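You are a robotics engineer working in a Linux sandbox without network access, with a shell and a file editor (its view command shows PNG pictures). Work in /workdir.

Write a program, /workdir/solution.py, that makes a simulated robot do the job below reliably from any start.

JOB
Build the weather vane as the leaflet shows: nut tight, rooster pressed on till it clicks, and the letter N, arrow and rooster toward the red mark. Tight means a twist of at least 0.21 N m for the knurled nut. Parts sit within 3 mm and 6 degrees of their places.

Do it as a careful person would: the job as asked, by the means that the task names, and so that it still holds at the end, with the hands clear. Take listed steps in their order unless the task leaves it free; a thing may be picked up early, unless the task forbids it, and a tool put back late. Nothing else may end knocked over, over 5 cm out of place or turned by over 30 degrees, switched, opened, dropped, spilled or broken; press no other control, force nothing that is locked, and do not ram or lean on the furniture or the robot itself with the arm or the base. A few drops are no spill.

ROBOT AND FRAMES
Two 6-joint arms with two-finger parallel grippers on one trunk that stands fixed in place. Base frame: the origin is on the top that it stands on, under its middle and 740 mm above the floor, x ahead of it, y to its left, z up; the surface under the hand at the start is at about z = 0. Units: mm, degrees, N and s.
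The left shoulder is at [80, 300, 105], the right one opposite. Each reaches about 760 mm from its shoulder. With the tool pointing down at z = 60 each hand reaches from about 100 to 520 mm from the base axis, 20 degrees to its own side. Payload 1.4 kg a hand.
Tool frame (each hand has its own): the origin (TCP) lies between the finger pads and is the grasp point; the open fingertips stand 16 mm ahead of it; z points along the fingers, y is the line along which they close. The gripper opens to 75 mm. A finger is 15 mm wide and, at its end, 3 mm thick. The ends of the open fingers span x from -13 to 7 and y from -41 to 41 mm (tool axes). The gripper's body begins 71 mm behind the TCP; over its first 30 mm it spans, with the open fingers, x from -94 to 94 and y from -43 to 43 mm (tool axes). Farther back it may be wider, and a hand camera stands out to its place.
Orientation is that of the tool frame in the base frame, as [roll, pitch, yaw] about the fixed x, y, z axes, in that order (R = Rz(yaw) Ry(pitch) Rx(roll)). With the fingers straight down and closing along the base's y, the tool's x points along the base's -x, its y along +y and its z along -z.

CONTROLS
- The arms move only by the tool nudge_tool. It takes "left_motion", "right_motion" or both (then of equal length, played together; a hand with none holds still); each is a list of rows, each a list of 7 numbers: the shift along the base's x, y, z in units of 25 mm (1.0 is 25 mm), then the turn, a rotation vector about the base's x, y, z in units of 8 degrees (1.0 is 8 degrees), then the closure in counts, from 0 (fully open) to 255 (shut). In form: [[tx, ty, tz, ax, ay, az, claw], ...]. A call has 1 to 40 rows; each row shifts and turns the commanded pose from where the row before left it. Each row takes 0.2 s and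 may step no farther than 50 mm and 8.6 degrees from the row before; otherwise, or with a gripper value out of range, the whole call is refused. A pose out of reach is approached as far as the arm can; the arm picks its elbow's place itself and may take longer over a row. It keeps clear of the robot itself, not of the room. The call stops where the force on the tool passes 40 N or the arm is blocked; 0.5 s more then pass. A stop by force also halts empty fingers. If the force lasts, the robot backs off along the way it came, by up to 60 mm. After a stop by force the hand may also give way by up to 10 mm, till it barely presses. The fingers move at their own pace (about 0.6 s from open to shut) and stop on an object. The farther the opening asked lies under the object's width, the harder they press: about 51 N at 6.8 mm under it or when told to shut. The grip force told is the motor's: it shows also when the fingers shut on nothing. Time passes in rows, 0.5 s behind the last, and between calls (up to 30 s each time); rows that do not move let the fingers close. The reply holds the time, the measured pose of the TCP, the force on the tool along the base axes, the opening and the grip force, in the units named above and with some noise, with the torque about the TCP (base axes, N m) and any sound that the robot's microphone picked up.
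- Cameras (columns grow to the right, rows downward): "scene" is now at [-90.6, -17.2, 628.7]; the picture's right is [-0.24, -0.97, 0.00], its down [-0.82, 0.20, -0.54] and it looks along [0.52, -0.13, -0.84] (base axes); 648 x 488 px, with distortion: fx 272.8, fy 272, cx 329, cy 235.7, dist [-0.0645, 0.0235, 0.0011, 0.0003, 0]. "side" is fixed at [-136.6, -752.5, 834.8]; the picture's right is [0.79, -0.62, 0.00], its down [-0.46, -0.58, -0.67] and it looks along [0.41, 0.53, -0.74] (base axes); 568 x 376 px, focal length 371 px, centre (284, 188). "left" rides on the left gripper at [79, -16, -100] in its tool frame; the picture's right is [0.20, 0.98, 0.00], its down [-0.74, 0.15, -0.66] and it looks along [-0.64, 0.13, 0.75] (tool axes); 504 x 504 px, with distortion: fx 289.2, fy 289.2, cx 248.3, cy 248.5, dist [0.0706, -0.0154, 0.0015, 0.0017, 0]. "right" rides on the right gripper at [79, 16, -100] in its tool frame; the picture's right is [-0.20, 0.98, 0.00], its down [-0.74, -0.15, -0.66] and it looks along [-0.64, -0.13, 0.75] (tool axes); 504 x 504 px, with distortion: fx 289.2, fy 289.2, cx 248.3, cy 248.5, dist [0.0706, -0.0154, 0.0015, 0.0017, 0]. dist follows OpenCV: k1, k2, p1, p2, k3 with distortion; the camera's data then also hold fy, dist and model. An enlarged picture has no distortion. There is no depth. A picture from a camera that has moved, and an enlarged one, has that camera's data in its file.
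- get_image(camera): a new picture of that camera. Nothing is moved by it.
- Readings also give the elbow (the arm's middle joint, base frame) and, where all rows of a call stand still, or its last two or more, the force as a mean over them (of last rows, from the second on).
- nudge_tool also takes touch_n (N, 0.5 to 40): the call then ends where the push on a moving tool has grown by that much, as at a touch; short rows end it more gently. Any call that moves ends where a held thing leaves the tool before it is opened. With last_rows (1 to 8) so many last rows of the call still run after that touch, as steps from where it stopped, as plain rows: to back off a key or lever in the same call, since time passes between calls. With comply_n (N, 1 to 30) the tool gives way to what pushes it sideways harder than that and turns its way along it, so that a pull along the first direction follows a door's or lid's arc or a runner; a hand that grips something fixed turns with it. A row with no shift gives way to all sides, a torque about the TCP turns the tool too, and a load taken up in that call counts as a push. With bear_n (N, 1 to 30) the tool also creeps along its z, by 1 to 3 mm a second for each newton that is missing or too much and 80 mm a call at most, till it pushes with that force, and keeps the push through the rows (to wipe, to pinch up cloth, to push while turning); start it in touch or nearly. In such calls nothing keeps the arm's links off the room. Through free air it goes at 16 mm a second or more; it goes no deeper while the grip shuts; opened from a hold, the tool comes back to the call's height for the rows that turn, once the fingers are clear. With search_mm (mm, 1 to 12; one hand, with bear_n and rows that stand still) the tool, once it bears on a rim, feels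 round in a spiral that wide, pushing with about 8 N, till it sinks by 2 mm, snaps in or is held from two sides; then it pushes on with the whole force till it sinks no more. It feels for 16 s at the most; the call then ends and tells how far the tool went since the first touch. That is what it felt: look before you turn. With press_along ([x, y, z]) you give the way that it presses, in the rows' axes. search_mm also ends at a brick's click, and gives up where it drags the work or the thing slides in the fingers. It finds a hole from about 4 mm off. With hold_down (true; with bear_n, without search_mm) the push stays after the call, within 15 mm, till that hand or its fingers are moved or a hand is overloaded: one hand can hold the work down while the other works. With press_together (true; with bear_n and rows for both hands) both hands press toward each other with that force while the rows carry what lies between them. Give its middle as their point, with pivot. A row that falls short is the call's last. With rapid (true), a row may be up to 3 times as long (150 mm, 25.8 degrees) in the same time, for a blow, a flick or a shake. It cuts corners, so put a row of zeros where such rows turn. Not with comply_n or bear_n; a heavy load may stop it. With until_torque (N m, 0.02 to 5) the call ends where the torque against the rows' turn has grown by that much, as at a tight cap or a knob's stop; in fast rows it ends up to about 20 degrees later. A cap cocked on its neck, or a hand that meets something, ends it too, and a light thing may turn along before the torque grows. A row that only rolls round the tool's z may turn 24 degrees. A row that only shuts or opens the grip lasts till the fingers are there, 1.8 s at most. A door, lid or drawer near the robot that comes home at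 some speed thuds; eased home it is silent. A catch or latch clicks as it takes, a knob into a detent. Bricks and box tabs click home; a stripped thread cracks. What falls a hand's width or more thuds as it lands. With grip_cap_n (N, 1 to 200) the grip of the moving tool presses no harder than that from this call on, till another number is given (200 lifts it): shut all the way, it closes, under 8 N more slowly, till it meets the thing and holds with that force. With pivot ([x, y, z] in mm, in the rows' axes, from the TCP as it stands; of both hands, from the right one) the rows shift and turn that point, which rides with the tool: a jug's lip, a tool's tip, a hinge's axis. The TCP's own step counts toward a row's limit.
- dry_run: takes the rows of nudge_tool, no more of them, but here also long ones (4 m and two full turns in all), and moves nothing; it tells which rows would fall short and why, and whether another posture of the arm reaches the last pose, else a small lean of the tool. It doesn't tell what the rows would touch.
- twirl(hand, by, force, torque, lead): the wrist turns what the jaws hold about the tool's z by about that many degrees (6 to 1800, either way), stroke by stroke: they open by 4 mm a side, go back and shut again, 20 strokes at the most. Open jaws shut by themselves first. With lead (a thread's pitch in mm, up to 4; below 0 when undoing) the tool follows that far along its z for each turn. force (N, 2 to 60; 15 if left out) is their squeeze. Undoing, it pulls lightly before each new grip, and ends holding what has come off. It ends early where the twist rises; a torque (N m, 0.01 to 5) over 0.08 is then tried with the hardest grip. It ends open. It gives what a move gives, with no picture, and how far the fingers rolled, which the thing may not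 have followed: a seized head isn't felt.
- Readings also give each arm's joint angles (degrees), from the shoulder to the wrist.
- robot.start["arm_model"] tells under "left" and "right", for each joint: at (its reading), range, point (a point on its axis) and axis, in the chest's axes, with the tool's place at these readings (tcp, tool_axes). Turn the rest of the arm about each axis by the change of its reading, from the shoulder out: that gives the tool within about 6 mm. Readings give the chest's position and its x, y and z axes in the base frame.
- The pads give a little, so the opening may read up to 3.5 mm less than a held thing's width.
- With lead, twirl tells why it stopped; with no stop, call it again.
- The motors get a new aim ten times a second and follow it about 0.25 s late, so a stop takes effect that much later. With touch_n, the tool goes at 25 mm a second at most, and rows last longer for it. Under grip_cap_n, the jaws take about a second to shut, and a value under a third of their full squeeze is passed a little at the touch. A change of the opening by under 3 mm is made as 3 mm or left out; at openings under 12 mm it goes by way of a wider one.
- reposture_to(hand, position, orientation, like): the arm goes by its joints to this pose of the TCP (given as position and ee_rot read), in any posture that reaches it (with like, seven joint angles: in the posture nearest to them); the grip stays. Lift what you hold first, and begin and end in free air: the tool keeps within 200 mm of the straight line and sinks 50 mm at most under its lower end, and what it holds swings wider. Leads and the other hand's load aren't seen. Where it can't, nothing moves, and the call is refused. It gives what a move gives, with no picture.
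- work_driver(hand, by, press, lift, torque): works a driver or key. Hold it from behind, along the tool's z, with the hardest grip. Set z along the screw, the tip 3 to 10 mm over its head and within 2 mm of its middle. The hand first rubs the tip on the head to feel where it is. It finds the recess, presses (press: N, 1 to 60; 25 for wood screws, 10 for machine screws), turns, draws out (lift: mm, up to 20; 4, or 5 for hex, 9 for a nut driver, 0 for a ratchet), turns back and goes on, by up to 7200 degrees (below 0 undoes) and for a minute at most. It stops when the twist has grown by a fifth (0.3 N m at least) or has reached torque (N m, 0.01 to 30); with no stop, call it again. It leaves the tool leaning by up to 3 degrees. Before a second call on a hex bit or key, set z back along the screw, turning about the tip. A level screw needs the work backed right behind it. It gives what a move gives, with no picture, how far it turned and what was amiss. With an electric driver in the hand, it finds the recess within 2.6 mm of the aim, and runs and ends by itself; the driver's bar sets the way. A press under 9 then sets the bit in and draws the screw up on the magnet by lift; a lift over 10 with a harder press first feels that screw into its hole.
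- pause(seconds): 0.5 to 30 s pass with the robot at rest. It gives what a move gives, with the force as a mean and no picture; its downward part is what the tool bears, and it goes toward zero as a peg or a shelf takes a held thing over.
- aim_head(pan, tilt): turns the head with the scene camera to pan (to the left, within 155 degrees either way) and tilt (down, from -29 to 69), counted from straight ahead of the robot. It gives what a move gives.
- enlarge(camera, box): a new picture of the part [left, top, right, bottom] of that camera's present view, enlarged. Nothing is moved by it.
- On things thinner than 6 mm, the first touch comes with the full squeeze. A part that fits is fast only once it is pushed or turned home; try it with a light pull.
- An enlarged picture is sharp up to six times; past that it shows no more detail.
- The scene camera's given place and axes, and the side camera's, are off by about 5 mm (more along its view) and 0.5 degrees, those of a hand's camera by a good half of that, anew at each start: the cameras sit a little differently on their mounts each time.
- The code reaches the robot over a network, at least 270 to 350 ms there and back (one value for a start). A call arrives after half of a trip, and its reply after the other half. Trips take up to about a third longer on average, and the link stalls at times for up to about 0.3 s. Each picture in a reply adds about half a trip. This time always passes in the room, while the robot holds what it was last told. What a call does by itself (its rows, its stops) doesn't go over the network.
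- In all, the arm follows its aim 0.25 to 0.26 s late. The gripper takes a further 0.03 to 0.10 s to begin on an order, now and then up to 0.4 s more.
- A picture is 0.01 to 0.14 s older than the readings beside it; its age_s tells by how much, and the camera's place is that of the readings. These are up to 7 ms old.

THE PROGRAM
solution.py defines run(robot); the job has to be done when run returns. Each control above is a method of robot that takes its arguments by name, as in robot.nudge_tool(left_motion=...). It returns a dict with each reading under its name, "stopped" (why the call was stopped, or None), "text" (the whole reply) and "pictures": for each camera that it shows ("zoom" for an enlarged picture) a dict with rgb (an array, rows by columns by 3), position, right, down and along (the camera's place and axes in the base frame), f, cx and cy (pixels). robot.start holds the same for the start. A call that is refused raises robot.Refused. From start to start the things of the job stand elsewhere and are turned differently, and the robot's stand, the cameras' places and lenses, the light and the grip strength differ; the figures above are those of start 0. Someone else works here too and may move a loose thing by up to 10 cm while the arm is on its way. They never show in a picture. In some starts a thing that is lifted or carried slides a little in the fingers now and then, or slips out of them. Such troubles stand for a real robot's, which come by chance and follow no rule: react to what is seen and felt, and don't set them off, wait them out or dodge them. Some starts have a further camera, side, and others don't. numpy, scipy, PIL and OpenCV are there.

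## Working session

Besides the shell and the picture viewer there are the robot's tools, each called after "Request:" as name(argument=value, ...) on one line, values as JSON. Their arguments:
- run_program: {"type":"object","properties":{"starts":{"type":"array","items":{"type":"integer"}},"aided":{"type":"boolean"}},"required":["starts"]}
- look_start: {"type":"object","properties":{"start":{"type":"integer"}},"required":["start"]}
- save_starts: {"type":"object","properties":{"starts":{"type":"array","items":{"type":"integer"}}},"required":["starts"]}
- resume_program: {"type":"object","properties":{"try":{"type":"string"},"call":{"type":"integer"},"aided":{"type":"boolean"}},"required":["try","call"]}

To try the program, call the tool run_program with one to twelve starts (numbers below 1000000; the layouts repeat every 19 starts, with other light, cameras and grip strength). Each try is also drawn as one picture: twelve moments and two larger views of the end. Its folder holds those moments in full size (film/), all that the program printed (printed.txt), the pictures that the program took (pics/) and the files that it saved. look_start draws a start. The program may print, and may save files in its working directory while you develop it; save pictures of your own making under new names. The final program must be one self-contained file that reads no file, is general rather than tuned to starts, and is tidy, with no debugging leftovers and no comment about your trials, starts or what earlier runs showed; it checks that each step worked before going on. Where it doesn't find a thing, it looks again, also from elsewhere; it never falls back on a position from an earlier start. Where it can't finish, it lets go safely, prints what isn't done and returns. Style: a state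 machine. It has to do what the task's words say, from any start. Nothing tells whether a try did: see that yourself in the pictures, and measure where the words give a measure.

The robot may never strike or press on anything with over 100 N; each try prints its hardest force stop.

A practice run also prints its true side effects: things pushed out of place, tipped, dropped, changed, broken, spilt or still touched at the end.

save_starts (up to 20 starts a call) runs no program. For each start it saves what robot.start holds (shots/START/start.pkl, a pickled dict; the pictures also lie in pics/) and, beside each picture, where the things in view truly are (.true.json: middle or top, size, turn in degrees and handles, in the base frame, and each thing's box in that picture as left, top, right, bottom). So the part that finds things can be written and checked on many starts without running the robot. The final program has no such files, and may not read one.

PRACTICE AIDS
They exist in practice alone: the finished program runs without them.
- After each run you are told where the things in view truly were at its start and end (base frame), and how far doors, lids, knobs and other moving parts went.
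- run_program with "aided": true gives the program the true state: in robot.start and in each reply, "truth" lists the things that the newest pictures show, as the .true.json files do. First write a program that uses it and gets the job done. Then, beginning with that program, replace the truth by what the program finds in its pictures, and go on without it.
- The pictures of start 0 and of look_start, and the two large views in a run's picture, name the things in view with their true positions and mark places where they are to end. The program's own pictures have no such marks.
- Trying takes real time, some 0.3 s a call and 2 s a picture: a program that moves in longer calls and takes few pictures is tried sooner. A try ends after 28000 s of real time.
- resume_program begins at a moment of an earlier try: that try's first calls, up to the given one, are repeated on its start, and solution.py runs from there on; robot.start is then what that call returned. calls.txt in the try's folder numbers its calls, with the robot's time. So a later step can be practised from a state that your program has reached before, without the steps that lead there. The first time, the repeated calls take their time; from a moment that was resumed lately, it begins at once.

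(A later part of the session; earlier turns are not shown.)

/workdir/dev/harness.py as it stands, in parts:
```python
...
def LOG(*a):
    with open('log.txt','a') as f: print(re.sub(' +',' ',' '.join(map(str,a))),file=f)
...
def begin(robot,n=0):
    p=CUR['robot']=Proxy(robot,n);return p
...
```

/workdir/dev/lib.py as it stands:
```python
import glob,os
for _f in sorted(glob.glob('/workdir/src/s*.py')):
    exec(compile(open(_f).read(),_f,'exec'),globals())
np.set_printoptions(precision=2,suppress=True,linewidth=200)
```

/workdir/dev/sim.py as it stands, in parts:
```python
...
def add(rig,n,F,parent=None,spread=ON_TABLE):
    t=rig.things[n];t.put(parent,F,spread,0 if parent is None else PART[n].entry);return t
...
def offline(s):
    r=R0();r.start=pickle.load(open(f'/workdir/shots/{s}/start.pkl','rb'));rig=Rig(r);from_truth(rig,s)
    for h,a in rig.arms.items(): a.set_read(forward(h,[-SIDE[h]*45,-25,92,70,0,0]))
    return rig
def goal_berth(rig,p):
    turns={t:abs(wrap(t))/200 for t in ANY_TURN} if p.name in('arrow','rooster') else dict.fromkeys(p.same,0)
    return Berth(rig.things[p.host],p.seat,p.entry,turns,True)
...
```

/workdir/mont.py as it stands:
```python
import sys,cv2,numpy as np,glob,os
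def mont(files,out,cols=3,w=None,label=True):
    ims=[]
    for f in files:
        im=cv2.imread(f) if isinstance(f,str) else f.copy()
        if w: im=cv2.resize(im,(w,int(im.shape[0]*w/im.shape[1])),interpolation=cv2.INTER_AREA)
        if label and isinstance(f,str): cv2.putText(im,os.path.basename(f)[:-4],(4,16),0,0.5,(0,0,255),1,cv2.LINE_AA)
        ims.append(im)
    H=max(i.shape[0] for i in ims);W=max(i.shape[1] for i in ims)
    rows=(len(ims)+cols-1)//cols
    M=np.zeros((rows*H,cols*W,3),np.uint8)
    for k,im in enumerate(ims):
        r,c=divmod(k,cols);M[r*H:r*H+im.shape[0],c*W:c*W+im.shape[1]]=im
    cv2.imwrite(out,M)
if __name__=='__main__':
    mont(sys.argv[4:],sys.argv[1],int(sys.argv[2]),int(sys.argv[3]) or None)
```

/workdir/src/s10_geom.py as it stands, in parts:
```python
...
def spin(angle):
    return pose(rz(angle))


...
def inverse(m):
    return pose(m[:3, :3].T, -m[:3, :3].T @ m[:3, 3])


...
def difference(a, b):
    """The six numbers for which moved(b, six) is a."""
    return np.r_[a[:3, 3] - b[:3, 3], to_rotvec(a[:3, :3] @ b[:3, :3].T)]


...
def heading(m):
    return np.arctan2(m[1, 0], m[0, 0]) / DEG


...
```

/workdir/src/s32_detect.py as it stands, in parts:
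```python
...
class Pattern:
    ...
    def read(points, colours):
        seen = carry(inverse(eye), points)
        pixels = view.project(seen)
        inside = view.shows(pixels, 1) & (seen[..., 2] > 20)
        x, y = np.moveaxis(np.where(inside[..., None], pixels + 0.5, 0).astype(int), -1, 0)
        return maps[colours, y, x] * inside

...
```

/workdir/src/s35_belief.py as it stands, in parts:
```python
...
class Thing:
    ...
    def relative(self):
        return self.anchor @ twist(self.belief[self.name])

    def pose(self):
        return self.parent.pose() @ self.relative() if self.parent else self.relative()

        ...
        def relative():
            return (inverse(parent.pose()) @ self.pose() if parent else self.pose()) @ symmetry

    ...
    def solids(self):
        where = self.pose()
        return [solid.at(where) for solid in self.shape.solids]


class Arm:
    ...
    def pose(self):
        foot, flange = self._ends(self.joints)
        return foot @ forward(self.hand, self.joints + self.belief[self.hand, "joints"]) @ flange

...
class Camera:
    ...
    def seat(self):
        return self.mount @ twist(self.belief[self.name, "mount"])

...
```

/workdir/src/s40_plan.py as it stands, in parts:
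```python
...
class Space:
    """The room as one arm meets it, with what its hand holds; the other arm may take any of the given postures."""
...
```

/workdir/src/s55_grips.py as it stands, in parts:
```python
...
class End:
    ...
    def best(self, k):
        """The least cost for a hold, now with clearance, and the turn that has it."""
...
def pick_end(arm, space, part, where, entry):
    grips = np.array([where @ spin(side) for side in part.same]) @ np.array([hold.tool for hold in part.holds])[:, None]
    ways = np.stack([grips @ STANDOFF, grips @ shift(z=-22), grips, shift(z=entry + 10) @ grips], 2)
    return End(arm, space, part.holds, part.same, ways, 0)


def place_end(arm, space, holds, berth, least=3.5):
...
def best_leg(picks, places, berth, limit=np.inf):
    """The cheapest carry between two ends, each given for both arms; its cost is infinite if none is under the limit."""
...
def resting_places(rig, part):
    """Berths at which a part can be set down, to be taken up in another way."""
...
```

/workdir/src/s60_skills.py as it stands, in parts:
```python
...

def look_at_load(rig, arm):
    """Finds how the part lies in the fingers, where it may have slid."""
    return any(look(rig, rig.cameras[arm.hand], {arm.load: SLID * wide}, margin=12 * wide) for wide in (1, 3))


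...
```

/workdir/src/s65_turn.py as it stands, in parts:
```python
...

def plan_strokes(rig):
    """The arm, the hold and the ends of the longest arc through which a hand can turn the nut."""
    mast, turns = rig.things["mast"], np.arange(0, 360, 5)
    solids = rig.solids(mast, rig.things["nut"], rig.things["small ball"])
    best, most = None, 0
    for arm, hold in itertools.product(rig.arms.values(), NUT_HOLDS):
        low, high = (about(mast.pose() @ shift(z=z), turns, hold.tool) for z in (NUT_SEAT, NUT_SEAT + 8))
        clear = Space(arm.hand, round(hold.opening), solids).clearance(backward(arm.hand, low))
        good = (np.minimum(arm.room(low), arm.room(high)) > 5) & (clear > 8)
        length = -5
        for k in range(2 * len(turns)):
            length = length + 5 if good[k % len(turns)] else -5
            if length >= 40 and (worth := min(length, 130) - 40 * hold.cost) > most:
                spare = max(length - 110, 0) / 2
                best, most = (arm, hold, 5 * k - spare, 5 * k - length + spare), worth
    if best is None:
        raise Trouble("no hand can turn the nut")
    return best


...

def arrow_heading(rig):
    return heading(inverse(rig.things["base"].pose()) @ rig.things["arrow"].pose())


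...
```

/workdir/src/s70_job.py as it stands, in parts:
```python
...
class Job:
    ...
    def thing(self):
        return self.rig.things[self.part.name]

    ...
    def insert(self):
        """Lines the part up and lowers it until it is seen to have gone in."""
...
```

```bash
cd /workdir/dev && cat > q3.py <<'E'
from sim import *
rig=offline(5)
for p in PARTS.values():
    if p.name not in('rooster','arrow'): rig.things[p.name].put(rig.things[p.host],p.seat,ON_TABLE)
part=PARTS['arrow'];thing=rig.things['arrow'];goal=goal_berth(rig,part)
print({n:(rig.things[n].pose()[:2,3].round(),round(heading(rig.things[n].pose()))) for n in('holder','base')})
spaces = {arm: Space(arm.hand, 75, rig.solids(thing)) for arm in rig.arms.values()}
picks=lambda where, entry:{arm: pick_end(arm, space, part, where, entry) for arm, space in spaces.items()}
places=lambda berth:{arm: place_end(arm, space, part.holds, berth) for arm, space in spaces.items()}
source,target=picks(thing.pose(),0),places(goal)
for arm,e in source.items(): print(arm.hand,[(h.tilt,round(heading(h.tool)),round(e.best(k)[0],1)) for k,h in enumerate(part.holds) if e.best(k)[1] is not None])
R=resting_places(rig,part);print(len(R))
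f=[(b,best_leg(source,places(b),b).cost,best_leg(picks(b.pose(),0),target,goal).cost) for b in R]
print([(tuple(b.seat[:2,3].round()),round(heading(b.seat)),round(c,1),round(d,1)) for b,c,d in f if min(c,d)<99])
E
python3 q3.py | sed 's/np.float64//g' | cut -c1-2500
```

```text
{'holder': (array([298.,  24.]), -98), 'base': (array([ 348., -250.]), -90)}
right []
left [(22, -90, (0.2)), (26, -90, (0.0)), (30, -90, (0.0)), (34, -90, (0.4)), (38, -90, (1.3))]
80
[(((370.0), (-450.0)), 0, inf, (0.9)), (((370.0), (-450.0)), 30, inf, (1.1)), (((370.0), (-450.0)), 180, inf, (0.8)), (((370.0), (-450.0)), -150, inf, (1.0)), (((320.0), (-450.0)), 0, inf, (1.0)), (((320.0), (-450.0)), 150, inf, (0.7)), (((320.0), (-450.0)), 180, inf, (0.8)), (((320.0), (-450.0)), -30, inf, (0.9)), (((270.0), (-450.0)), 0, inf, (1.0)), (((270.0), (-450.0)), -60, inf, (0.6)), (((270.0), (-450.0)), 120, inf, (0.8)), (((270.0), (-450.0)), -30, inf, (0.9)), (((420.0), (-450.0)), -120, inf, (0.1)), (((370.0), (-500.0)), 0, inf, (1.0)), (((370.0), (-500.0)), 30, inf, (0.9)), (((370.0), (-500.0)), 150, inf, (0.7)), (((370.0), (-500.0)), 180, inf, (0.4)), (((370.0), (-500.0)), -150, inf, (0.1)), (((370.0), (-500.0)), -30, inf, (0.9)), (((320.0), (-500.0)), 0, inf, (1.0)), (((320.0), (-500.0)), 30, inf, (0.9)), (((320.0), (-500.0)), 150, inf, (0.8)), (((320.0), (-500.0)), 180, inf, (0.9)), (((320.0), (-500.0)), -150, inf, (0.1)), (((320.0), (-500.0)), -30, inf, (0.9)), (((370.0), (-400.0)), 180, inf, (2.0)), (((320.0), (-400.0)), 180, inf, (1.4)), (((370.0), (-400.0)), 0, inf, (2.1)), (((320.0), (-400.0)), 0, inf, (1.4)), (((420.0), (-500.0)), 60, inf, (0.8)), (((420.0), (-500.0)), -120, inf, (0.0)), (((270.0), (-450.0)), 180, inf, (0.4)), (((270.0), (-500.0)), 0, inf, (1.1)), (((270.0), (-500.0)), 30, inf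, (0.9)), (((270.0), (-500.0)), 120, inf, (0.8)), (((270.0), (-500.0)), 180, inf, (0.3)), (((270.0), (-500.0)), -150, inf, (0.1)), (((270.0), (-500.0)), -60, inf, (0.6)), (((270.0), (-500.0)), -30, inf, (0.9)), (((220.0), (-400.0)), -90, inf, (0.4)), (((270.0), (-400.0)), -30, inf, (1.1)), (((220.0), (-350.0)), -90, inf, (2.5)), (((220.0), (-400.0)), 90, inf, (1.1)), (((220.0), (-350.0)), 90, inf, (2.4)), (((220.0), (-450.0)), 90, inf, (1.0)), (((420.0), (-450.0)), 60, inf, (0.9)), (((470.0), (-500.0)), -90, inf, (0.1)), (((570.0), (-150.0)), -30, inf, (0.2)), (((220.0), (-500.0)), 0, inf, (1.0)), (((220.0), (-500.0)), 30, inf, (0.8)), (((220.0), (-500.0)), 90, inf, (0.9)), (((220.0), (-500.0)), 180, inf, (0.3)), (((220.0), (-500.0)), -150, inf, (0.0)), (((220.0), (-500.0)), -90, inf, (0.4)), (((220.0), (-350.0)), -60, inf, (0.5)), (((220.0), (-350.0)), 120, inf, (1.3)), (((370.0), (-450.0)), 150, inf, (0.7)), (((370.0), (-500.0)), -120, inf, (0.0)), (((270.0), (-500.0)), 150, inf, (0.7)), (((320.0), (-450.0)), -150, inf, (0.2)), (((470.0), (-300.0)), -90, inf, (3.3)), (((320.0), (-500.0)), -60, inf, (0.5)), (((470.0), (-300.0)), 90, inf, (3.5)), 
```

```bash
cd /workdir && cat >> dev/harness.py <<'E'

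STATES='wake survey choose find offer_arrow pick carry set_down insert click release check tighten point finish recover give_up inspect_all hand_over'.split()
def _wrap(name):
    f=getattr(lib.Job,name)
    @functools.wraps(f)
    def g(self):
        r=self.rig.robot;part=self.todo[0].name if self.todo else '-'
        LOG('== %s %s call %d t%.0f real%.0f'%(name,part,r.n,r.last['t'] if r.last else 0,time.time()-T0))
        if name in('choose','tighten','point','recover','insert','finish'):
            self.rig.robot=None;pickle.dump((self,name,r.n),open('ck_%04d_%s_%s.pkl'%(r.n,name,part.replace(' ','')),'wb'));self.rig.robot=r
        if name in('pick','insert'):
            l=self.leg;LOG('PLAN',part,l.arm.hand,'tilt',l.hold.tilt,'w',l.hold.width,'cost %.1f'%l.cost,'side',l.side,'turn',l.turn,'->',l.berth.host and l.berth.host.name,l.berth.final)
        try: nxt=f(self)
        except Exception as e:
            LOG('!! TROUBLE',name,part,'call',r.n,repr(e));raise
        if name=='check': LOG('SEAT',part,difference(self.rig.things[part].relative(),self.leg.berth.seat))
        return nxt
    setattr(lib.Job,name,g)
T0=time.time()
for _n in STATES:
    if hasattr(lib.Job,_n): _wrap(_n)
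def _log_fn(name,after):
    f=getattr(lib,name)
    def g(*a,**k):
        v=f(*a,**k);after(v,*a,**k);return v
    setattr(lib,name,g)
_log_fn('inspect',lambda v,rig,leg,c:LOG('OFF',leg.arm.load.name,difference(inverse(leg.berth.pose()@spin(leg.turn))@leg.arm.load.pose(),np.eye(4)),'grip',difference(leg.arm.load.relative()@leg.hold.tool,np.eye(4))))
_log_fn('look_at_load',lambda v,rig,arm:LOG('LOAD',v,rig.belief[arm.load.name]))
_log_fn('plan_strokes',lambda v,rig:LOG('PLAN strokes',v[0].hand,v[1].tilt,v[2:]))
_log_fn('arrow_heading',lambda v,rig:LOG('HEADING %.1f'%v))
def _wl(name):
    f=getattr(lib.Wrench,name)
    def g(s,*a):
        v=f(s,*a);LOG('NUT',name,v,s.nut.relative()[:3,3],'Mz %.2f'%s.arm.torque[2]);return v
    setattr(lib.Wrench,name,g)
_wl('look');_wl('pull')
def devrun(robot,ck=None):
    if ck:
        job,name,n=pickle.load(open(ck,'rb'));job.rig.robot=begin(robot,n)
        for t in job.rig.things.values(): t.shape=SHAPES[t.name]
        job.todo=[PARTS[p.name] for p in job.todo]
    else: job,name=lib.Job(begin(robot)),'wake'
    try: job.run(getattr(job,name))
    except Exception:
        import traceback;print(traceback.format_exc()[-1500:]);LOG(traceback.format_exc())
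    print('calls',job.rig.robot.n,'real %d'%(time.time()-T0))
E
cat > solution.py <<'E'
import sys;sys.path.insert(0,'/workdir/dev')
from harness import *
def run(robot):
    devrun(robot)
E
cp solution.py dev/sol_dev.py; python3 -c "import solution"; python3 -m pyflakes --version 2>/dev/null; cat src/s*.py > /tmp/all.py; python3 - <<'E'
import ast,builtins
t=ast.parse(open('/tmp/all.py').read())
defined=set(dir(builtins))
for n in ast.walk(t):
    if isinstance(n,(ast.FunctionDef,ast.ClassDef)): defined.add(n.name)
    elif isinstance(n,ast.arg): defined.add(n.arg)
    elif isinstance(n,ast.Name) and isinstance(n.ctx,ast.Store): defined.add(n.id)
    elif isinstance(n,ast.alias): defined.add((n.asname or n.name).split('.')[0])
    elif isinstance(n,ast.ExceptHandler) and n.name: defined.add(n.name)
print({n.id for n in ast.walk(t) if isinstance(n,ast.Name)}-defined)
E
```

```text
set()
```

Request:
run_program(starts=[9,4])

```text
start 9: the program ran to its end; ended at 1609 s after 1177 calls; force stops 0; side effects: none; picture: runs/021_start9/film.png
truly, at the start (base frame, mm): vane mast middle [366.0, 63.0, 115.0], turned -77.0 degrees; spacer sleeve middle [275.0, -77.0, 13.0], turned -78.0 degrees; large copper ball middle [307.0, -560.0, 25.0], turned -151.0 degrees; compass cross middle [288.0, -260.0, 12.0], turned 33.0 degrees; north letter middle [253.0, 149.0, 41.0], turned -77.0 degrees; east letter middle [281.0, 32.0, 41.0], turned -77.0 degrees; south letter middle [239.0, 207.0, 41.0], turned -77.0 degrees; west letter middle [267.0, 90.0, 41.0], turned -77.0 degrees; small copper ball middle [461.0, -396.0, 16.0], turned -63.0 degrees; vane arrow middle [491.0, 136.0, 23.0], turned 109.0 degrees; knurled nut middle [261.0,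 -434.0, 7.0], turned -79.0 degrees; copper rooster middle [334.0, 198.0, 70.0], turned -77.0 degrees; letter holder middle [304.0, 130.0, 22.0], turned -77.0 degrees; weather vane leaflet middle [670.0, -293.0, 133.0], turned -104.0 degrees; arrow stand middle [543.0, 85.0, 16.0], turned -71.0 degrees; porch watering can middle [740.0, 300.0, 151.0], turned -85.0 degrees
truly, at the end (base frame, mm): vane mast middle [390.0, -100.0, 128.0], turned -1.0 degrees; spacer sleeve middle [279.0, -79.0, 13.0], turned -77.0 degrees; large copper ball middle [307.0, -560.0, 25.0], turned -151.0 degrees; compass cross middle [288.0, -260.0, 12.0], turned 33.0 degrees; north letter middle [208.0, 15.0, 53.0], turned -74.0 degrees; east letter middle [240.0, -100.0, 65.0], turned -74.0 degrees; south letter middle [191.0, 72.0, 47.0], turned -74.0 degrees; west letter middle [224.0, -43.0, 59.0], turned -74.0 degrees; small copper ball middle [461.0, -396.0, 16.0], turned -63.0 degrees; vane arrow middle [491.0, 136.0, 23.0], turned 109.0 degrees; knurled nut middle [261.0, -434.0, 7.0], turned -79.0 degrees; copper rooster middle [256.0, 146.0, 4.0], turned -116.0 degrees
insert: the base is not where it was
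insert: the mast is not to be seen in the fingers
insert: the base is not where it was
insert: the base is not where it was
insert: the base is not where it was
carry: the mast cannot be put anywhere
insert: the base is not where it was
insert: the base is not where it was
insert: the mast is not to be seen in the fingers
pick: the sleeve is not where it was
find: nowhere to be seen: sleeve
find: nowhere to be seen: sleeve
find: nowhere to be seen: sleeve
find: nowhere to be seen: sleeve
find: nowhere to be seen: sleeve
find: nowhere to be seen: sleeve
find: nowhere to be seen: sleeve
find: nowhere to be seen: sleeve
find: nowhere to be seen: sleeve
find: nowhere to be seen: sleeve
Not done: sleeve, large ball, cross, S, N, W, E, small ball, nut, arrow, rooster
calls 1177 real 1620

start 4: the program ran to its end; ended at 338 s after 238 calls; force stops 1, the hardest at 45 N; side effects: vane mast is still touched; picture: runs/021_start4/film.png
truly, at the start (base frame, mm): vane mast middle [311.0, -141.0, 115.0], turned -57.0 degrees; spacer sleeve middle [220.0, -764.0, 13.0], turned 177.0 degrees; large copper ball middle [260.0, -405.0, 25.0], turned 5.0 degrees; compass cross middle [370.0, -603.0, 12.0], turned 11.0 degrees; north letter middle [176.0, -97.0, 41.0], turned -57.0 degrees; east letter middle [241.0, -198.0, 41.0], turned -57.0 degrees; south letter middle [144.0, -47.0, 41.0], turned -57.0 degrees; west letter middle [209.0, -147.0, 41.0], turned -57.0 degrees; small copper ball middle [107.0, -512.0, 16.0], turned -86.0 degrees; vane arrow middle [508.0, -182.0, 23.0], turned -115.0 degrees; knurled nut middle [330.0, -807.0, 7.0], turned -126.0 degrees; copper rooster middle [236.0, -24.0, 70.0], turned -57.0 degrees; arrow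 stand middle [441.0, -51.0, 16.0], turned -78.0 degrees; letter holder middle [230.0, -98.0, 22.0], turned -57.0 degrees; porch watering can middle [740.0, 100.0, 151.0], turned -85.0 degrees; weather vane leaflet middle [718.0, -591.0, 133.0], turned -86.0 degrees
truly, at the end (base frame, mm): vane mast middle [243.0, -464.0, 304.0], turned -130.0 degrees; spacer sleeve middle [220.0, -764.0, 13.0], turned 177.0 degrees; large copper ball middle [260.0, -405.0, 25.0], turned 5.0 degrees; compass cross middle [370.0, -603.0, 12.0], turned 11.0 degrees; north letter middle [238.0, -196.0, 45.0], turned -88.0 degrees; east letter middle [244.0, -317.0, 45.0], turned -88.0 degrees; south letter middle [236.0, -136.0, 45.0], turned -88.0 degrees; west letter middle [240.0, -259.0, 46.0], turned -85.0 degrees; small copper ball middle [107.0, -512.0, 16.0], turned -86.0 degrees; vane arrow middle [508.0, -182.0, 23.0], turned -115.0 degrees; knurled nut middle [330.0, -807.0, 7.0], turned -126.0 degrees; copper rooster middle [282.0, -173.0, 57.0], turned -83.0 degrees; letter holder middle [292.0, -224.0, 33.0], turned -88.0 degrees
insert: the base is not where it was
insert: the base is not where it was
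insert: the base is not where it was
insert: the right arm stopped in row 5 (right hand): the force on the tool passed its limit at 45 N (the readings are from after the stop); the commanded pose is now the measured one
carry: the mast cannot be put anywhere
carry: the mast cannot be put anywhere
carry: the mast cannot be put anywhere
carry: the mast cannot be put anywhere
carry: the mast cannot be put anywhere
carry: the mast cannot be put anywhere
carry: the mast cannot be put anywhere
Not done: mast, sleeve, large ball, cross, S, N, W, E, small ball, nut, arrow, rooster
calls 238 real 418
```

```bash
cd /workdir && grep -n -E '^==|^!!|PLAN|OFF|LOAD' runs/021_start9/log.txt | head -30 | cut -c1-200; echo; awk '/== pick mast/{f=1} f{print; n++} n>62{exit}' runs/021_start9/log.txt | cut -c1-200
```

```text
1:== wake mast call 0 t0 real0
4:== survey mast call 2 t6 real3
38:== choose mast call 37 t75 real59
39:== pick mast call 37 t75 real59
40:PLAN mast right tilt 54 w 12 cost 0.3 side 90 turn 90 -> base True
64:== carry mast call 49 t102 real83
69:LOAD False [ 0. -1.16 0.01 -0.34 -0. 0.09]
73:== insert mast call 54 t115 real104
74:PLAN mast right tilt 54 w 12 cost 0.1 side 0 turn 90 -> base True
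81:OFF mast [-3.55 0.58 46.99 0.13 4.07 -1.67] grip [-2.08 -0.53 2.76 1.07 4.06 0.64]
90:OFF mast [ 5.95 4. 45.41 0.93 -1.24 -0.75] grip [-2.11 -0.57 2.63 1.5 4.4 0.82]
100:OFF mast [ 4.86 3.78 43.98 1.18 -0.86 -0.64] grip [-2.13 -0.59 2.59 1.7 4.54 0.92]
110:OFF mast [ 3.65 2.49 41.61 0.8 -0.37 -0.27] grip [-2.17 -0.61 2.71 1.83 4.61 1.01]
120:OFF mast [ 2.72 2.62 41.28 0.75 -0.51 -0.79] grip [-2.37 -0.83 3.26 2.38 4.87 1.61]
130:OFF mast [ 2.16 2.22 40.66 0.26 -0.14 0.4 ] grip [-2.46 -0.87 3.69 2.32 4.84 1.6 ]
134:!! TROUBLE insert mast call 84 Trouble('the base is not where it was')
135:== recover mast call 84 t145 real151
138:== carry mast call 86 t147 real154
141:LOAD True [-0.27 -1.84 0.07 -0.35 4.92 -2.88]
146:== insert mast call 91 t163 real174
147:PLAN mast right tilt 54 w 12 cost 0.1 side 0 turn 90 -> base True
154:OFF mast [-38.57 -22.55 18.61 -5.55 8.62 4.29] grip [ 0.51 0.06 -1.18 -1.62 -0.62 -1.05]
170:!! TROUBLE insert mast call 100 Trouble('the mast is not to be seen in the fingers')
171:== recover mast call 100 t169 real191
174:== carry mast call 102 t176 real195
179:LOAD False [-0.86 -1.72 0.33 -0.32 4.31 -0.95]
184:== insert mast call 108 t192 real218
185:PLAN mast right tilt 54 w 12 cost 0.1 side 0 turn 90 -> base True
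191:OFF mast [ 1.42 1.24 51.55 0.5 -0.88 -3.18] grip [2.16 0.13 0.01 2.23 0.37 0.53]
200:OFF mast [ 3.85 4.73 45.39 1.62 3.61 0.54] grip [ 1.6 -0.38 0.25 1.22 6.07 0.41]

== pick mast call 37 t75 real59
PLAN mast right tilt 54 w 12 cost 0.3 side 90 turn 90 -> base True
#38 t81.6 l n25 d[-106.8 493.5 178. -23.6 -4. 90.6] c0 -> p[237.9, 457.6, 284.9] F[1.0, -0.4, 0.5] M[-0.02, 0.01, 0.08] gap75.1/0 
#39 t88.2 r n28 d[ 63.1 522.2 -147.6 -9.6 -4.7 54.7] c119 -> p[313.5, 60.6, 148.4] F[-0.1, -3.3, -1.3] M[-0.01, -0.07, 0.0] gap40.0/0 
 @40 holder found 0.73 n88 off[ 1. -0.4 2.9 0.1 0.2 0.5] sd[2. 2.2 2.6 0.4 0.4 0.5] cpu0.1
 @40 holder found 0.75 n87 off[ 0.8 -1.8 4.1 -0.3 0.2 0.5] sd[4.4 2.3 4.8 1.2 4. 1.1] cpu0.1
 @40 rooster found 0.73 n176 off[ 1. 1.1 0.2 2. 1. -1.1] sd[0.8 1.4 1.7 1.5 2. 1.5] cpu0.0
 @40 E found 0.95 n91 off[ 0.7 0.4 2. 1.2 -1. -0.7] sd[0.7 1. 1. 1.5 2. 1.5] cpu0.0
 @40 mast found 0.79 n438 off[ 0.7 2.3 -0.8 0.7 -1.5 -0.2] sd[0.7 0.8 1.1 1.5 2. 1.5] cpu0.1
 @40 mast found 0.76 n340 off[ 1. 2.4 -1.1 1.1 -1. -0.1] sd[4. 1.2 4.1 1.9 4.4 1.8] cpu0.1
#41 t91.3 r n6 d[ 30.7 8.5 -19. 0.2 1.2 -1.3] c119 -> p[342.3, 69.5, 128.8] F[0.1, -2.0, -0.3] M[-0.04, 0.0, -0.02] gap40.0/0 
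 @42 holder found 0.63 n86 off[-1.6 1. -0.4 -0.2 -0.7 -0.2] sd[0.6 0.8 0.8 0.3 0.3 0.2] cpu0.0
 @42 holder found 0.73 n90 off[-0.5 1. 6.9 3.7 -1.4 -0.8] sd[4. 1.2 4.1 1.2 3.9 1.1] cpu0.1
 @42 rooster found 0.24 n228 off[-0.2 3.2 -2.3 -2. 0.6 0.9] sd[0.7 1.1 1.6 0.8 0.9 0.5] cpu0.1
 @42 W found 0.24 n34 off[ 0.2 0.2 -1.1 -1.9 -0.4 0. ] sd[0.8 0.9 1.4 1.6 2. 1.5] cpu0.0
 @42 E found 0.31 n181 off[-3.2 -0.3 2.9 -0.9 1.4 0.9] sd[0.6 0.8 1.3 0.8 0.9 0.8] cpu0.0
 @42 mast found 0.77 n390 off[-1.3 -0.4 -1.8 -1.9 -1.5 0.5] sd[0.5 0.9 1.5 0.7 0.9 0.4] cpu0.0
 @42 mast found 0.70 n420 off[-0.9 4. -9.7 -2.5 -1.2 0.5] sd[4. 1.4 4.2 1.4 4. 1.2] cpu0.1
#43 t94.1 r n5 d[ 29.6 2.9 -16.5 -0.7 1.8 -2.9] c119 -> p[374.6, 75.0, 117.1] F[-2.7, -2.8, 1.4] M[0.07, -0.29, 0.01] gap40.0/0 
#44 t95.2 r n1 d[-2.1 -2.2 -3.9 -0.4 0.5 -0.1] c119 -> p[374.7, 75.1, 116.9] F[-2.0, 3.2, 4.1] M[-0.04, -0.31, -0.02] gap40.0/0 
#45 t96.2 r n1 d[-2.2 -2.3 -3.7 -0.8 0.9 0.1] c119 -> p[374.3, 74.8, 115.4] F[-3.4, -2.1, 5.4] M[-0.01, -0.31, 0.0] gap40.0/0 
#46 t97.3 r n1 d[-1.8 -2. -2.2 -0.6 0.9 0.5] c119 -> p[372.9, 73.6, 115.2] F[-2.4, -2.4, 4.7] M[0.03, -0.33, -0.05] gap40.0/0 
#47 t98.4 r n1 d[-0.4 -0.8 -2. -0.2 0.3 0.3] c119 -> p[373.9, 73.7, 114.5] F[-2.3, 0.6, 7.0] M[0.01, -0.32, -0.03] gap40.0/0 
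#48 t99.8 r n1 d[0. 0. 0. 0. 0. 0.] c255 {'grip_cap_n': 200} -> p[374.0, 72.1, 113.3] F[-2.52, -1.15, 5.41] M[0.07, -0.48, 0.19] gap10.8/55 
#49 t102.3 r n8 d[-0.4 -1.3 50.1 -0. -0. -0. ] c255 -> p[363.0, 60.7, 142.5] F[3.1, 5.3, -5.2] M[-0.08, -0.47, -0.09] gap10.5/55 
== carry mast call 49 t102 real83
 @50 mast found 0.52 n266 off[-0.4 -0.1 0.9 3.1 -1.6 -0.1] sd[1. 1.1 1.8 1.6 0.8 0.8] cpu0.1
 @50 mast found 0.55 n209 off[-0.2 -1.3 3.1 4.1 1.2 0. ] sd[1.2 2.7 3.1 4.2 1.8 1.7] cpu0.1
 @51 mast found 0.52 n266 off[-0.3 -0. 0.8 3.1 -1.5 -0.1] sd[1. 1.1 1.8 1.6 0.8 0.8] cpu0.1
 @51 mast found 0.56 n264 off[-0.7 -1.6 3.9 2.3 -5.5 -0.4] sd[ 2.4 7.5 7.7 11.9 4.9 4.8] cpu0.1
LOAD False [ 0. -1.16 0.01 -0.34 -0. 0.09]
#52 t106.1 r n7 d[-67. -9.9 61.3 0.2 0.2 0. ] c255 -> p[295.3, 44.8, 200.0] F[0.4, 0.6, -8.0] M[-0.29, -0.43, -0.01] gap10.5/55 
#53 t109.4 r n12 d[ 97. -136. -30.4 6. -7.8 -10.9] c255 -> p[388.0, -90.8, 171.5] F[-2.4, 0.0, -2.7] M[-0.45, -0.12, -0.04] gap10.5/55 
#54 t114.8 l n22 d[ 182.9 -421.7 -138.3 -17.2 7.7 -144.4] c0 -> p[420.6, 36.2, 145.4] F[-1.9, 1.2, -1.8] M[0.06, -0.02, 0.03] gap75.1/0 
== insert mast call 54 t115 real104
PLAN mast right tilt 54 w 12 cost 0.1 side 0 turn 90 -> base True
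 @55 base found 0.23 n195 off[-2.5 1.3 -0.5 2.2 0.8 -0.5] sd[2. 2.2 2.3 0.4 0.3 0.4] cpu0.1
 @55 mast found 0.35 n284 off[-2. -2.3 -0.6 0. -0.3 -4.5] sd[3. 2.7 2.8 0.9 0.9 1.7] cpu0.1
 @55 mast found 0.34 n285 off[-1.9 -2.4 0.1 -0.1 -0.1 -4.4] sd[3.9 3.6 2.9 1.8 1.8 4.3] cpu0.1
 @56 base found 0.45 n62 off[-2.9 -2.8 -2.5 0.7 1.8 -1.9] sd[1.7 1.6 1.8 0.3 0.3 0.3] cpu0.1
 @56 mast found 0.62 n267 off[-0.6 0.5 -0.6 3.8 -2.1 -0.7] sd[1. 1.1 1.8 1.6 0.8 0.8] cpu0.1
 @56 mast found 0.60 n267 off[-0.6 0.4 -0.5 3.9 -3.5 -0.9] sd[1.2 2.7 3.1 4.2 1.8 1.7] cpu0.1
OFF mast [-3.55 0.58 46.99 0.13 4.07 -1.67] grip [-2.08 -0.53 2.76 1.07 4.06 0.64]
#57 t117.8 r n3 d[-0.8 -0.4 -7.6 -0.1 -4.1 1.5] c255 -> p[392.6, -87.9, 171.7] F[-1.9, 1.3, 4.0] M[-0.45, 0.22, 0.0] gap10.5/55 
#58 t119.1 r n2 d[-4.1 -2.7 -7.1 -0.7 1.2 -0.2] c255 -> p[392.7, -88.8, 170.5] F[-2.0, -0.7, 4.9] M[-0.49, 0.16, 0.05] gap10.5/55 
#59 t120.3 r n2 d[-4.2 -1.8 -5.9 -1.2 1.6 -0. ] c255 -> p[392.1, -87.9, 170.1] F[-1.4, -1.4, 6.0] M[-0.46, 0.02, 0.04] gap10.5/56 
 @60 base found 0.21 n218 off[-1.7 -0.8 -2.2 -0.3 -0.8 -1.3] sd[2. 2.2 2.3 0.4 0.3 0.4] cpu0.1
 @60 mast found 0.28 n282 off[-0.6 -0.2 -4.7 0.1 -1.2 -1.4] sd[2.6 2.6 2.7 0.6 0.7 0.6] cpu0.0
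 @60 mast found 0.28 n224 off[-1. 0.3 -8.2 0.5 -3.7 -1.4] sd[3.6 3.6 2.7 1.7 1.7 4. ] cpu0.1
 @61 mast found 0.63 n267 off[-0.2 0.3 -0.6 0.2 -0.6 -0.3] sd[0.2 0.5 1. 0.4 0.5 0.3] cpu0.0
 @61 mast found 0.65 n210 off[-0.3 -0. -0.1 0.8 -1. -0.3] sd[0.7 2.5 2.7 4. 1.7 1.6] cpu0.1
OFF mast [ 5.95 4. 45.41 0.93 -1.24 -0.75] grip [-2.11 -0.57 2.63 1.5 4.4 0.82]
#62 t123.0 r n2 d[-4.5 -3. -6.6 -1. 1.2 0.8] c255 -> p[392.0, -88.4, 169.1] F[-2.0, 1.3, 8.4] M[-0.44, 0.2, -0.02] gap10.5/54 
#63 t124.3 r n2 d[-3.4 -2.2 -4.5 -1.3 1.3 0.7] c255 -> p[391.9, -88.5, 168.8] F[0.0, 1.1, 8.9] M[-0.36, 0.09, -0.05] gap10.5/55 
#64 t125.5 r n2 d[-3.3 -2.1 -4.2 -1.4 1.2 0.7] c255 -> p[391.6, -88.3, 168.6] F[1.8, 2.2, 8.1] M[-0.3, -0.1, -0.08] gap10.5/55 
 @65 base found 0.18 n237 off[-2. 1.2 -7.8 -0.2 -1.4 -1.6] sd[2. 2.2 2.3 0.4 0.3 0.4] cpu0.1
 @65 mast found 0.32 n280 off[ 1. 0.5 0.9 -0. 0.1 -1.3] sd[2.6 2.6 2.7 0.6 0.6 0.6] cpu0.0
 @65 mast found 0.33 n281 off[ 0.5 1.4 -4. 0.3 -5.5 -2.4] sd[3.6 3.6 2.7 1.7 1.7 4. ] cpu0.1
 @66 base found 0.08 n13 off[ 1.7 -0.5 0.4 -0. 0. 0.1] sd[1.7 1.6 1.9 0.3 0.4 0.4] cpu0.1
 @66 mast found 0.62 n268 off[-0.1 0.2 -0.3 0.1 -0.3 -0.1] sd[0.2 0.5 0.9 0.3 0.4 0.2] cpu0.0
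 @66 mast found 0.66 n211 off[-0.2 -0.1 0.2 0.5 -0.8 -0.1] sd[0.7 2.5 2.6 3.9 1.7 1.6] cpu0.1
OFF mast [ 4.86 3.78 43.98 1.18 -0.86 -0.64] grip [-2.13 -0.59 2.59 1.7 4.54 0.92]
#67 t128.3 r n2 d[-3.9 -2.5 -5.2 -1.2 0.8 0.6] c255 -> p[390.4, -88.0, 168.0] F[1.1, 1.9, 10.7] M[-0.28, 0.06, -0.02] gap10.5/55 
```

View /workdir/runs/021_start4/film.png

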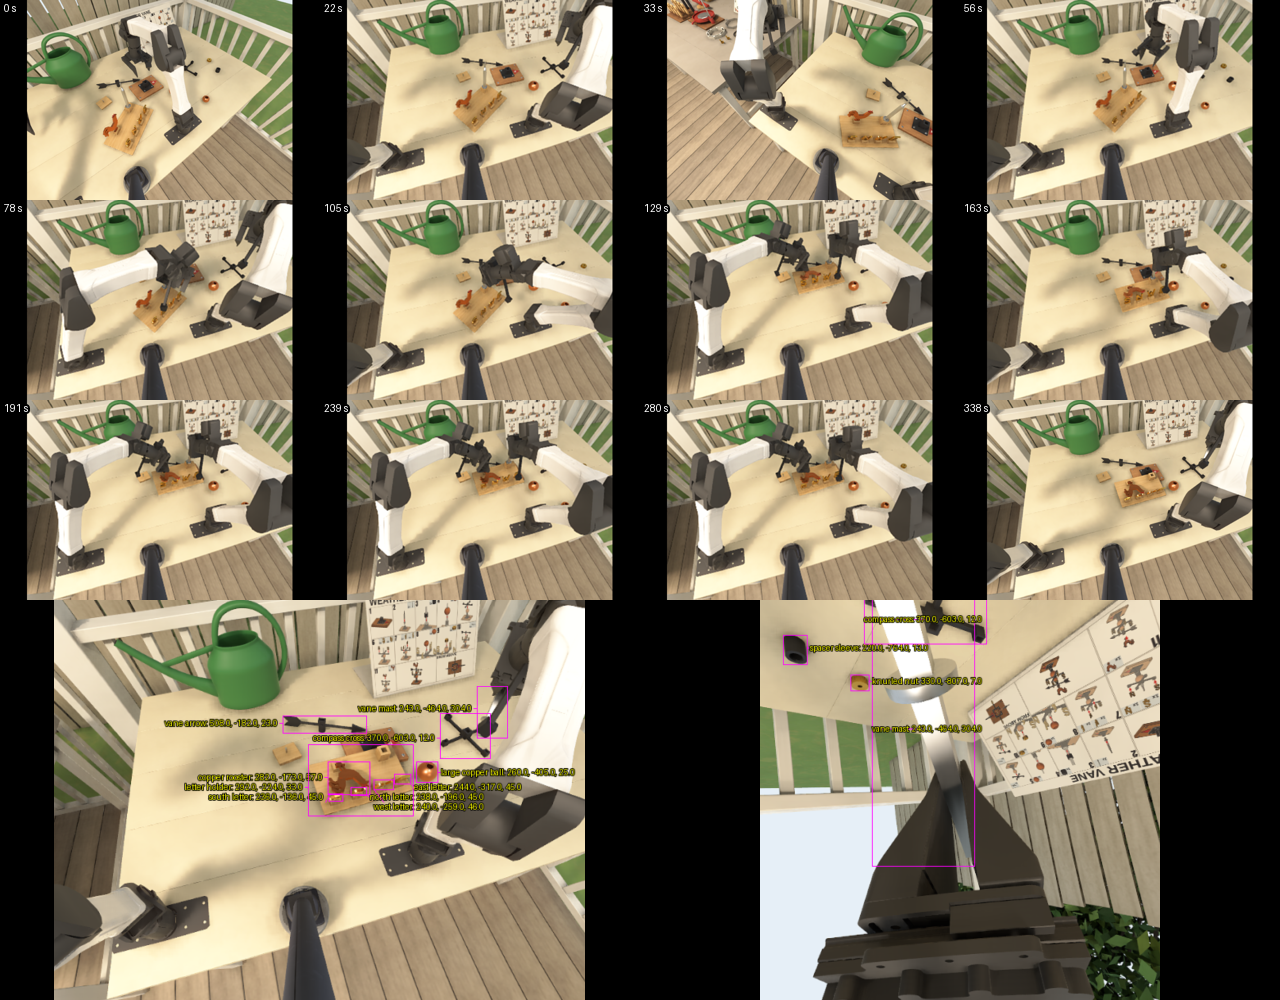

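```bash
cd /workdir && awk '/== pick mast/{f=1} f{print; n++} n>30{exit}' runs/021_start4/log.txt | cut -c1-190; sed -n 4,37p runs/021_start9/log.txt | grep '@' | cut -c1-150 | tail -14; python3 mont.py v/a.png 3 430 runs/021_start9/ov/00{40,42,50}.jpg $(ls runs/021_start4/ov/*.jpg | awk -F/ '{n=$4+0} n>=38' | head -3)
```

```text
== pick mast call 56 t92 real78
PLAN mast right tilt 54 w 12 cost 0.0 side 90 turn 270 -> base True
#57 t97.9 l n21 d[ 41.3 598. 103.9 2.2 -2.4 90.9] c0 -> p[257.2, 455.5, 301.7] F[1.3, 0.6, 3.0] M[0.02, -0.06, 0.01] gap75.0/0 
#58 t102.0 r n15 d[ 30.5 286. -154.6 3. -6.3 73.6] c119 -> p[272.9, -167.4, 132.8] F[-0.7, 0.1, -2.0] M[-0.04, -0.03, 0.02] gap40.0/0 
 @59 holder found 0.29 n94 off[-1.9 -0.3 3.2 0.8 0.8 -1.1] sd[2.2 2.3 2.8 0.4 0.4 0.5] cpu0.1
 @59 holder found 0.64 n91 off[ 1.8 -0.5 6. 2.3 -3.4 -1.9] sd[4.5 2.5 4.9 1.3 4. 1.2] cpu0.1
 @59 rooster found 0.74 n175 off[ 1.1 4. -6.4 -1.5 4.2 1.7] sd[0.8 1.6 2.1 1.6 2. 1.5] cpu0.1
 @59 E found 0.92 n50 off[-3.1 -5.6 2.5 -1.9 5.6 5. ] sd[1.2 1.2 1.6 1.6 2. 1.5] cpu0.0
 @59 mast found 0.82 n343 off[ 0.8 3.1 -1.6 -0.4 -0.7 1.4] sd[1.3 1.2 1.4 1.6 2.1 1.6] cpu0.1
#60 t104.8 r n5 d[ 25.2 16.3 -16.5 0.3 1.6 -2.2] c119 -> p[297.7, -150.5, 117.5] F[0.0, -0.6, 1.2] M[-0.03, 0.05, -0.03] gap40.0/0 
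 @61 holder found 0.47 n82 off[ 0.7 2.5 -0.1 1.2 -1. -0.7] sd[0.9 1.1 1.2 0.4 0.5 0.4] cpu0.1
 @61 holder found 0.66 n83 off[ 0.9 -0.4 4.5 1.5 -1.8 -1.2] sd[4. 1.4 4.2 1.3 4. 1.1] cpu0.1
 @61 rooster found 0.34 n171 off[ 0.8 4.2 -1.9 -0.8 1.5 0.4] sd[0.8 1.2 1.6 0.8 1. 0.6] cpu0.0
 @61 E found 0.40 n47 off[-0.3 -0.1 -0.9 -0.3 0.5 -0.1] sd[0.8 0.9 1.3 1. 1.3 0.9] cpu0.0
 @61 mast found 0.68 n391 off[-0.7 -1.7 0.1 -0.2 -1. 1. ] sd[0.6 1. 1.4 0.8 1.1 0.4] cpu0.1
 @61 mast found 0.68 n385 off[ 0.3 2.2 -6.3 -0.3 1.2 1.2] sd[4. 1.4 4.2 1.5 4. 1.2] cpu0.1
#62 t107.5 r n4 d[ 15.7 8.8 -14.9 -0.5 1.4 -0.3] c119 -> p[314.7, -141.2, 102.7] F[-1.1, -0.6, 0.3] M[0.0, 0.0, 0.0] gap40.0/0 
#63 t108.9 r n1 d[0. 0. 0. 0. 0. 0.] c255 {'grip_cap_n': 200} -> p[314.2, -141.5, 102.5] F[-1.55, -0.78, 0.07] M[0.05, -0.16, 0.04] gap10.7/53 
#64 t111.4 r n8 d[-0. -0.1 50.1 -0. 0. -0. ] c255 -> p[306.3, -151.8, 140.9] F[-0.4, -0.7, -8.0] M[-0.2, -0.51, 0.03] gap10.7/53 
== carry mast call 64 t111 real93
 @65 mast found 0.61 n252 off[ 0.2 -0.2 3.4 2. -1.3 -0.1] sd[1. 0.9 1.6 1.6 0.8 0.7] cpu0.1
 @65 mast found 0.64 n256 off[ 0. -1.3 5.5 1.9 -2.7 -0.2] sd[1.2 2.6 2.9 4.2 1.8 1.7] cpu0.1
LOAD True [ 5.36 -0.07 -0.8 0.32 2.3 -2.42]
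#66 t113.8 r n4 d[-22.7 -12.7 23.9 -0. 0. -0. ] c255 -> p[284.8, -163.7, 164.9] F[1.3, 0.0, -10.0] M[-0.21, -0.5, 0.02] gap10.7/53 
#67 t117.1 r n12 d[ 99.8 -135.5 -6.7 3.4 -8.2 -28.2] c255 -> p[384.3, -295.0, 160.8] F[-2.8, 1.3, -2.1] M[-0.42, -0.01, -0.04] gap10.7/53 
#68 t122.5 l n22 d[ 119.9 -624.8 -153.9 -4.6 -10.5 -130.1] c0 -> p[380.5, -167.0, 154.8] F[0.9, 4.3, 5.7] M[0.16, 0.19, -0.08] gap74.9/0 
== insert mast call 68 t122 real111
PLAN mast right tilt 54 w 12 cost 0.0 side 0 turn 270 -> base True
 @69 base found 0.09 n97 off[-2. -0.2 1.4 0.5 -0.4 -0.6] sd[2. 1.8 2.4 0.3 0.3 0.4] cpu0.1
 @69 mast found 0.61 n212 off[-5.2 -2. 1.8 -0.8 0.8 1.9] sd[2.9 2.3 2.8 0.6 0.9 0.7] cpu0.0
 @69 mast found 0.60 n215 off[-5.1 -2. 1.7 -1. 1.4 2. ] sd[3.8 3.4 2.9 1.6 1.8 4. ] cpu0.1
 @13 sleeve found 0.96 n238 off[ 2.4 -4.2 2.7 -0.1 -0. 0. ] sd[8.5 7.2 5.5 0.2 2.1 3.4] cpu0.1
 @14 nut found 0.83 n196 off[ 0. 3.8 -4.9 0. 0.2 0.1] sd[8.5 7.3 5.7 0.2 2.1 3.4] cpu0.1
 @16 other found 0.90 n240 off[ 1.5 -1.7 8.1 -0.1 -0.5 -0.3] sd[2.9 2.9 5. 0.5 0.5 0.5] cpu0.1
 @17 base found 0.73 n494 off[ 8.8 8.4 0.3 -2.4 0.6 0.2] sd[18.4 19.4 11.8 3. 2.9 2.8] cpu0.1
 @19 base found 0.67 n919 off[-0.5 -0.9 -0.3 0.3 0.5 0.1] sd[3.1 2.7 2.9 0.6 0.5 0.5] cpu0.1
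 @21 base found 0.67 n950 off[ 3.5 5.5 -3.6 -0.8 -0.3 0.1] sd[2.1 2.5 3. 0.4 0.4 0.5] cpu0.1
 @23 base found 0.80 n859 off[ 1.2 -2.5 0.2 -0.1 0.2 0.4] sd[2.6 2.1 2.5 0.6 0.4 0.5] cpu0.1
 @25 base found 0.70 n500 off[ 1.1 0.6 0.3 0. 0.1 -0.2] sd[1.6 1.6 1.9 0.3 0.3 0.3] cpu0.1
 @28 other found 0.89 n240 off[-0.1 -0.5 -4.3 0. 0.2 0.5] sd[2.9 2.9 5. 0.5 0.5 0.5] cpu0.1
 @29 base found 0.71 n500 off[12.3 -6.9 -3.4 3. -1.4 1.2] sd[20.5 21.9 12.2 3. 3. 2.7] cpu0.1
 @31 base found 0.74 n869 off[-5. 1.2 2.6 0.7 -1.1 -0.8] sd[3.7 3. 3.2 0.8 0.5 0.6] cpu0.1
 @33 base found 0.64 n500 off[-1.1 -0.6 1.3 -0. 0.2 -0.1] sd[1.8 1.7 2.1 0.4 0.4 0.4] cpu0.1
 @35 base found 0.70 n939 off[-2.8 3.8 -0.5 -0.5 -0.3 0.2] sd[2.5 2.2 2.6 0.5 0.4 0.5] cpu0.1
 @37 base found 0.64 n500 off[ 1.8 -0.1 0.5 -0. 0.2 -0.2] sd[1.5 1.5 1.8 0.3 0.3 0.3] cpu0.1
```

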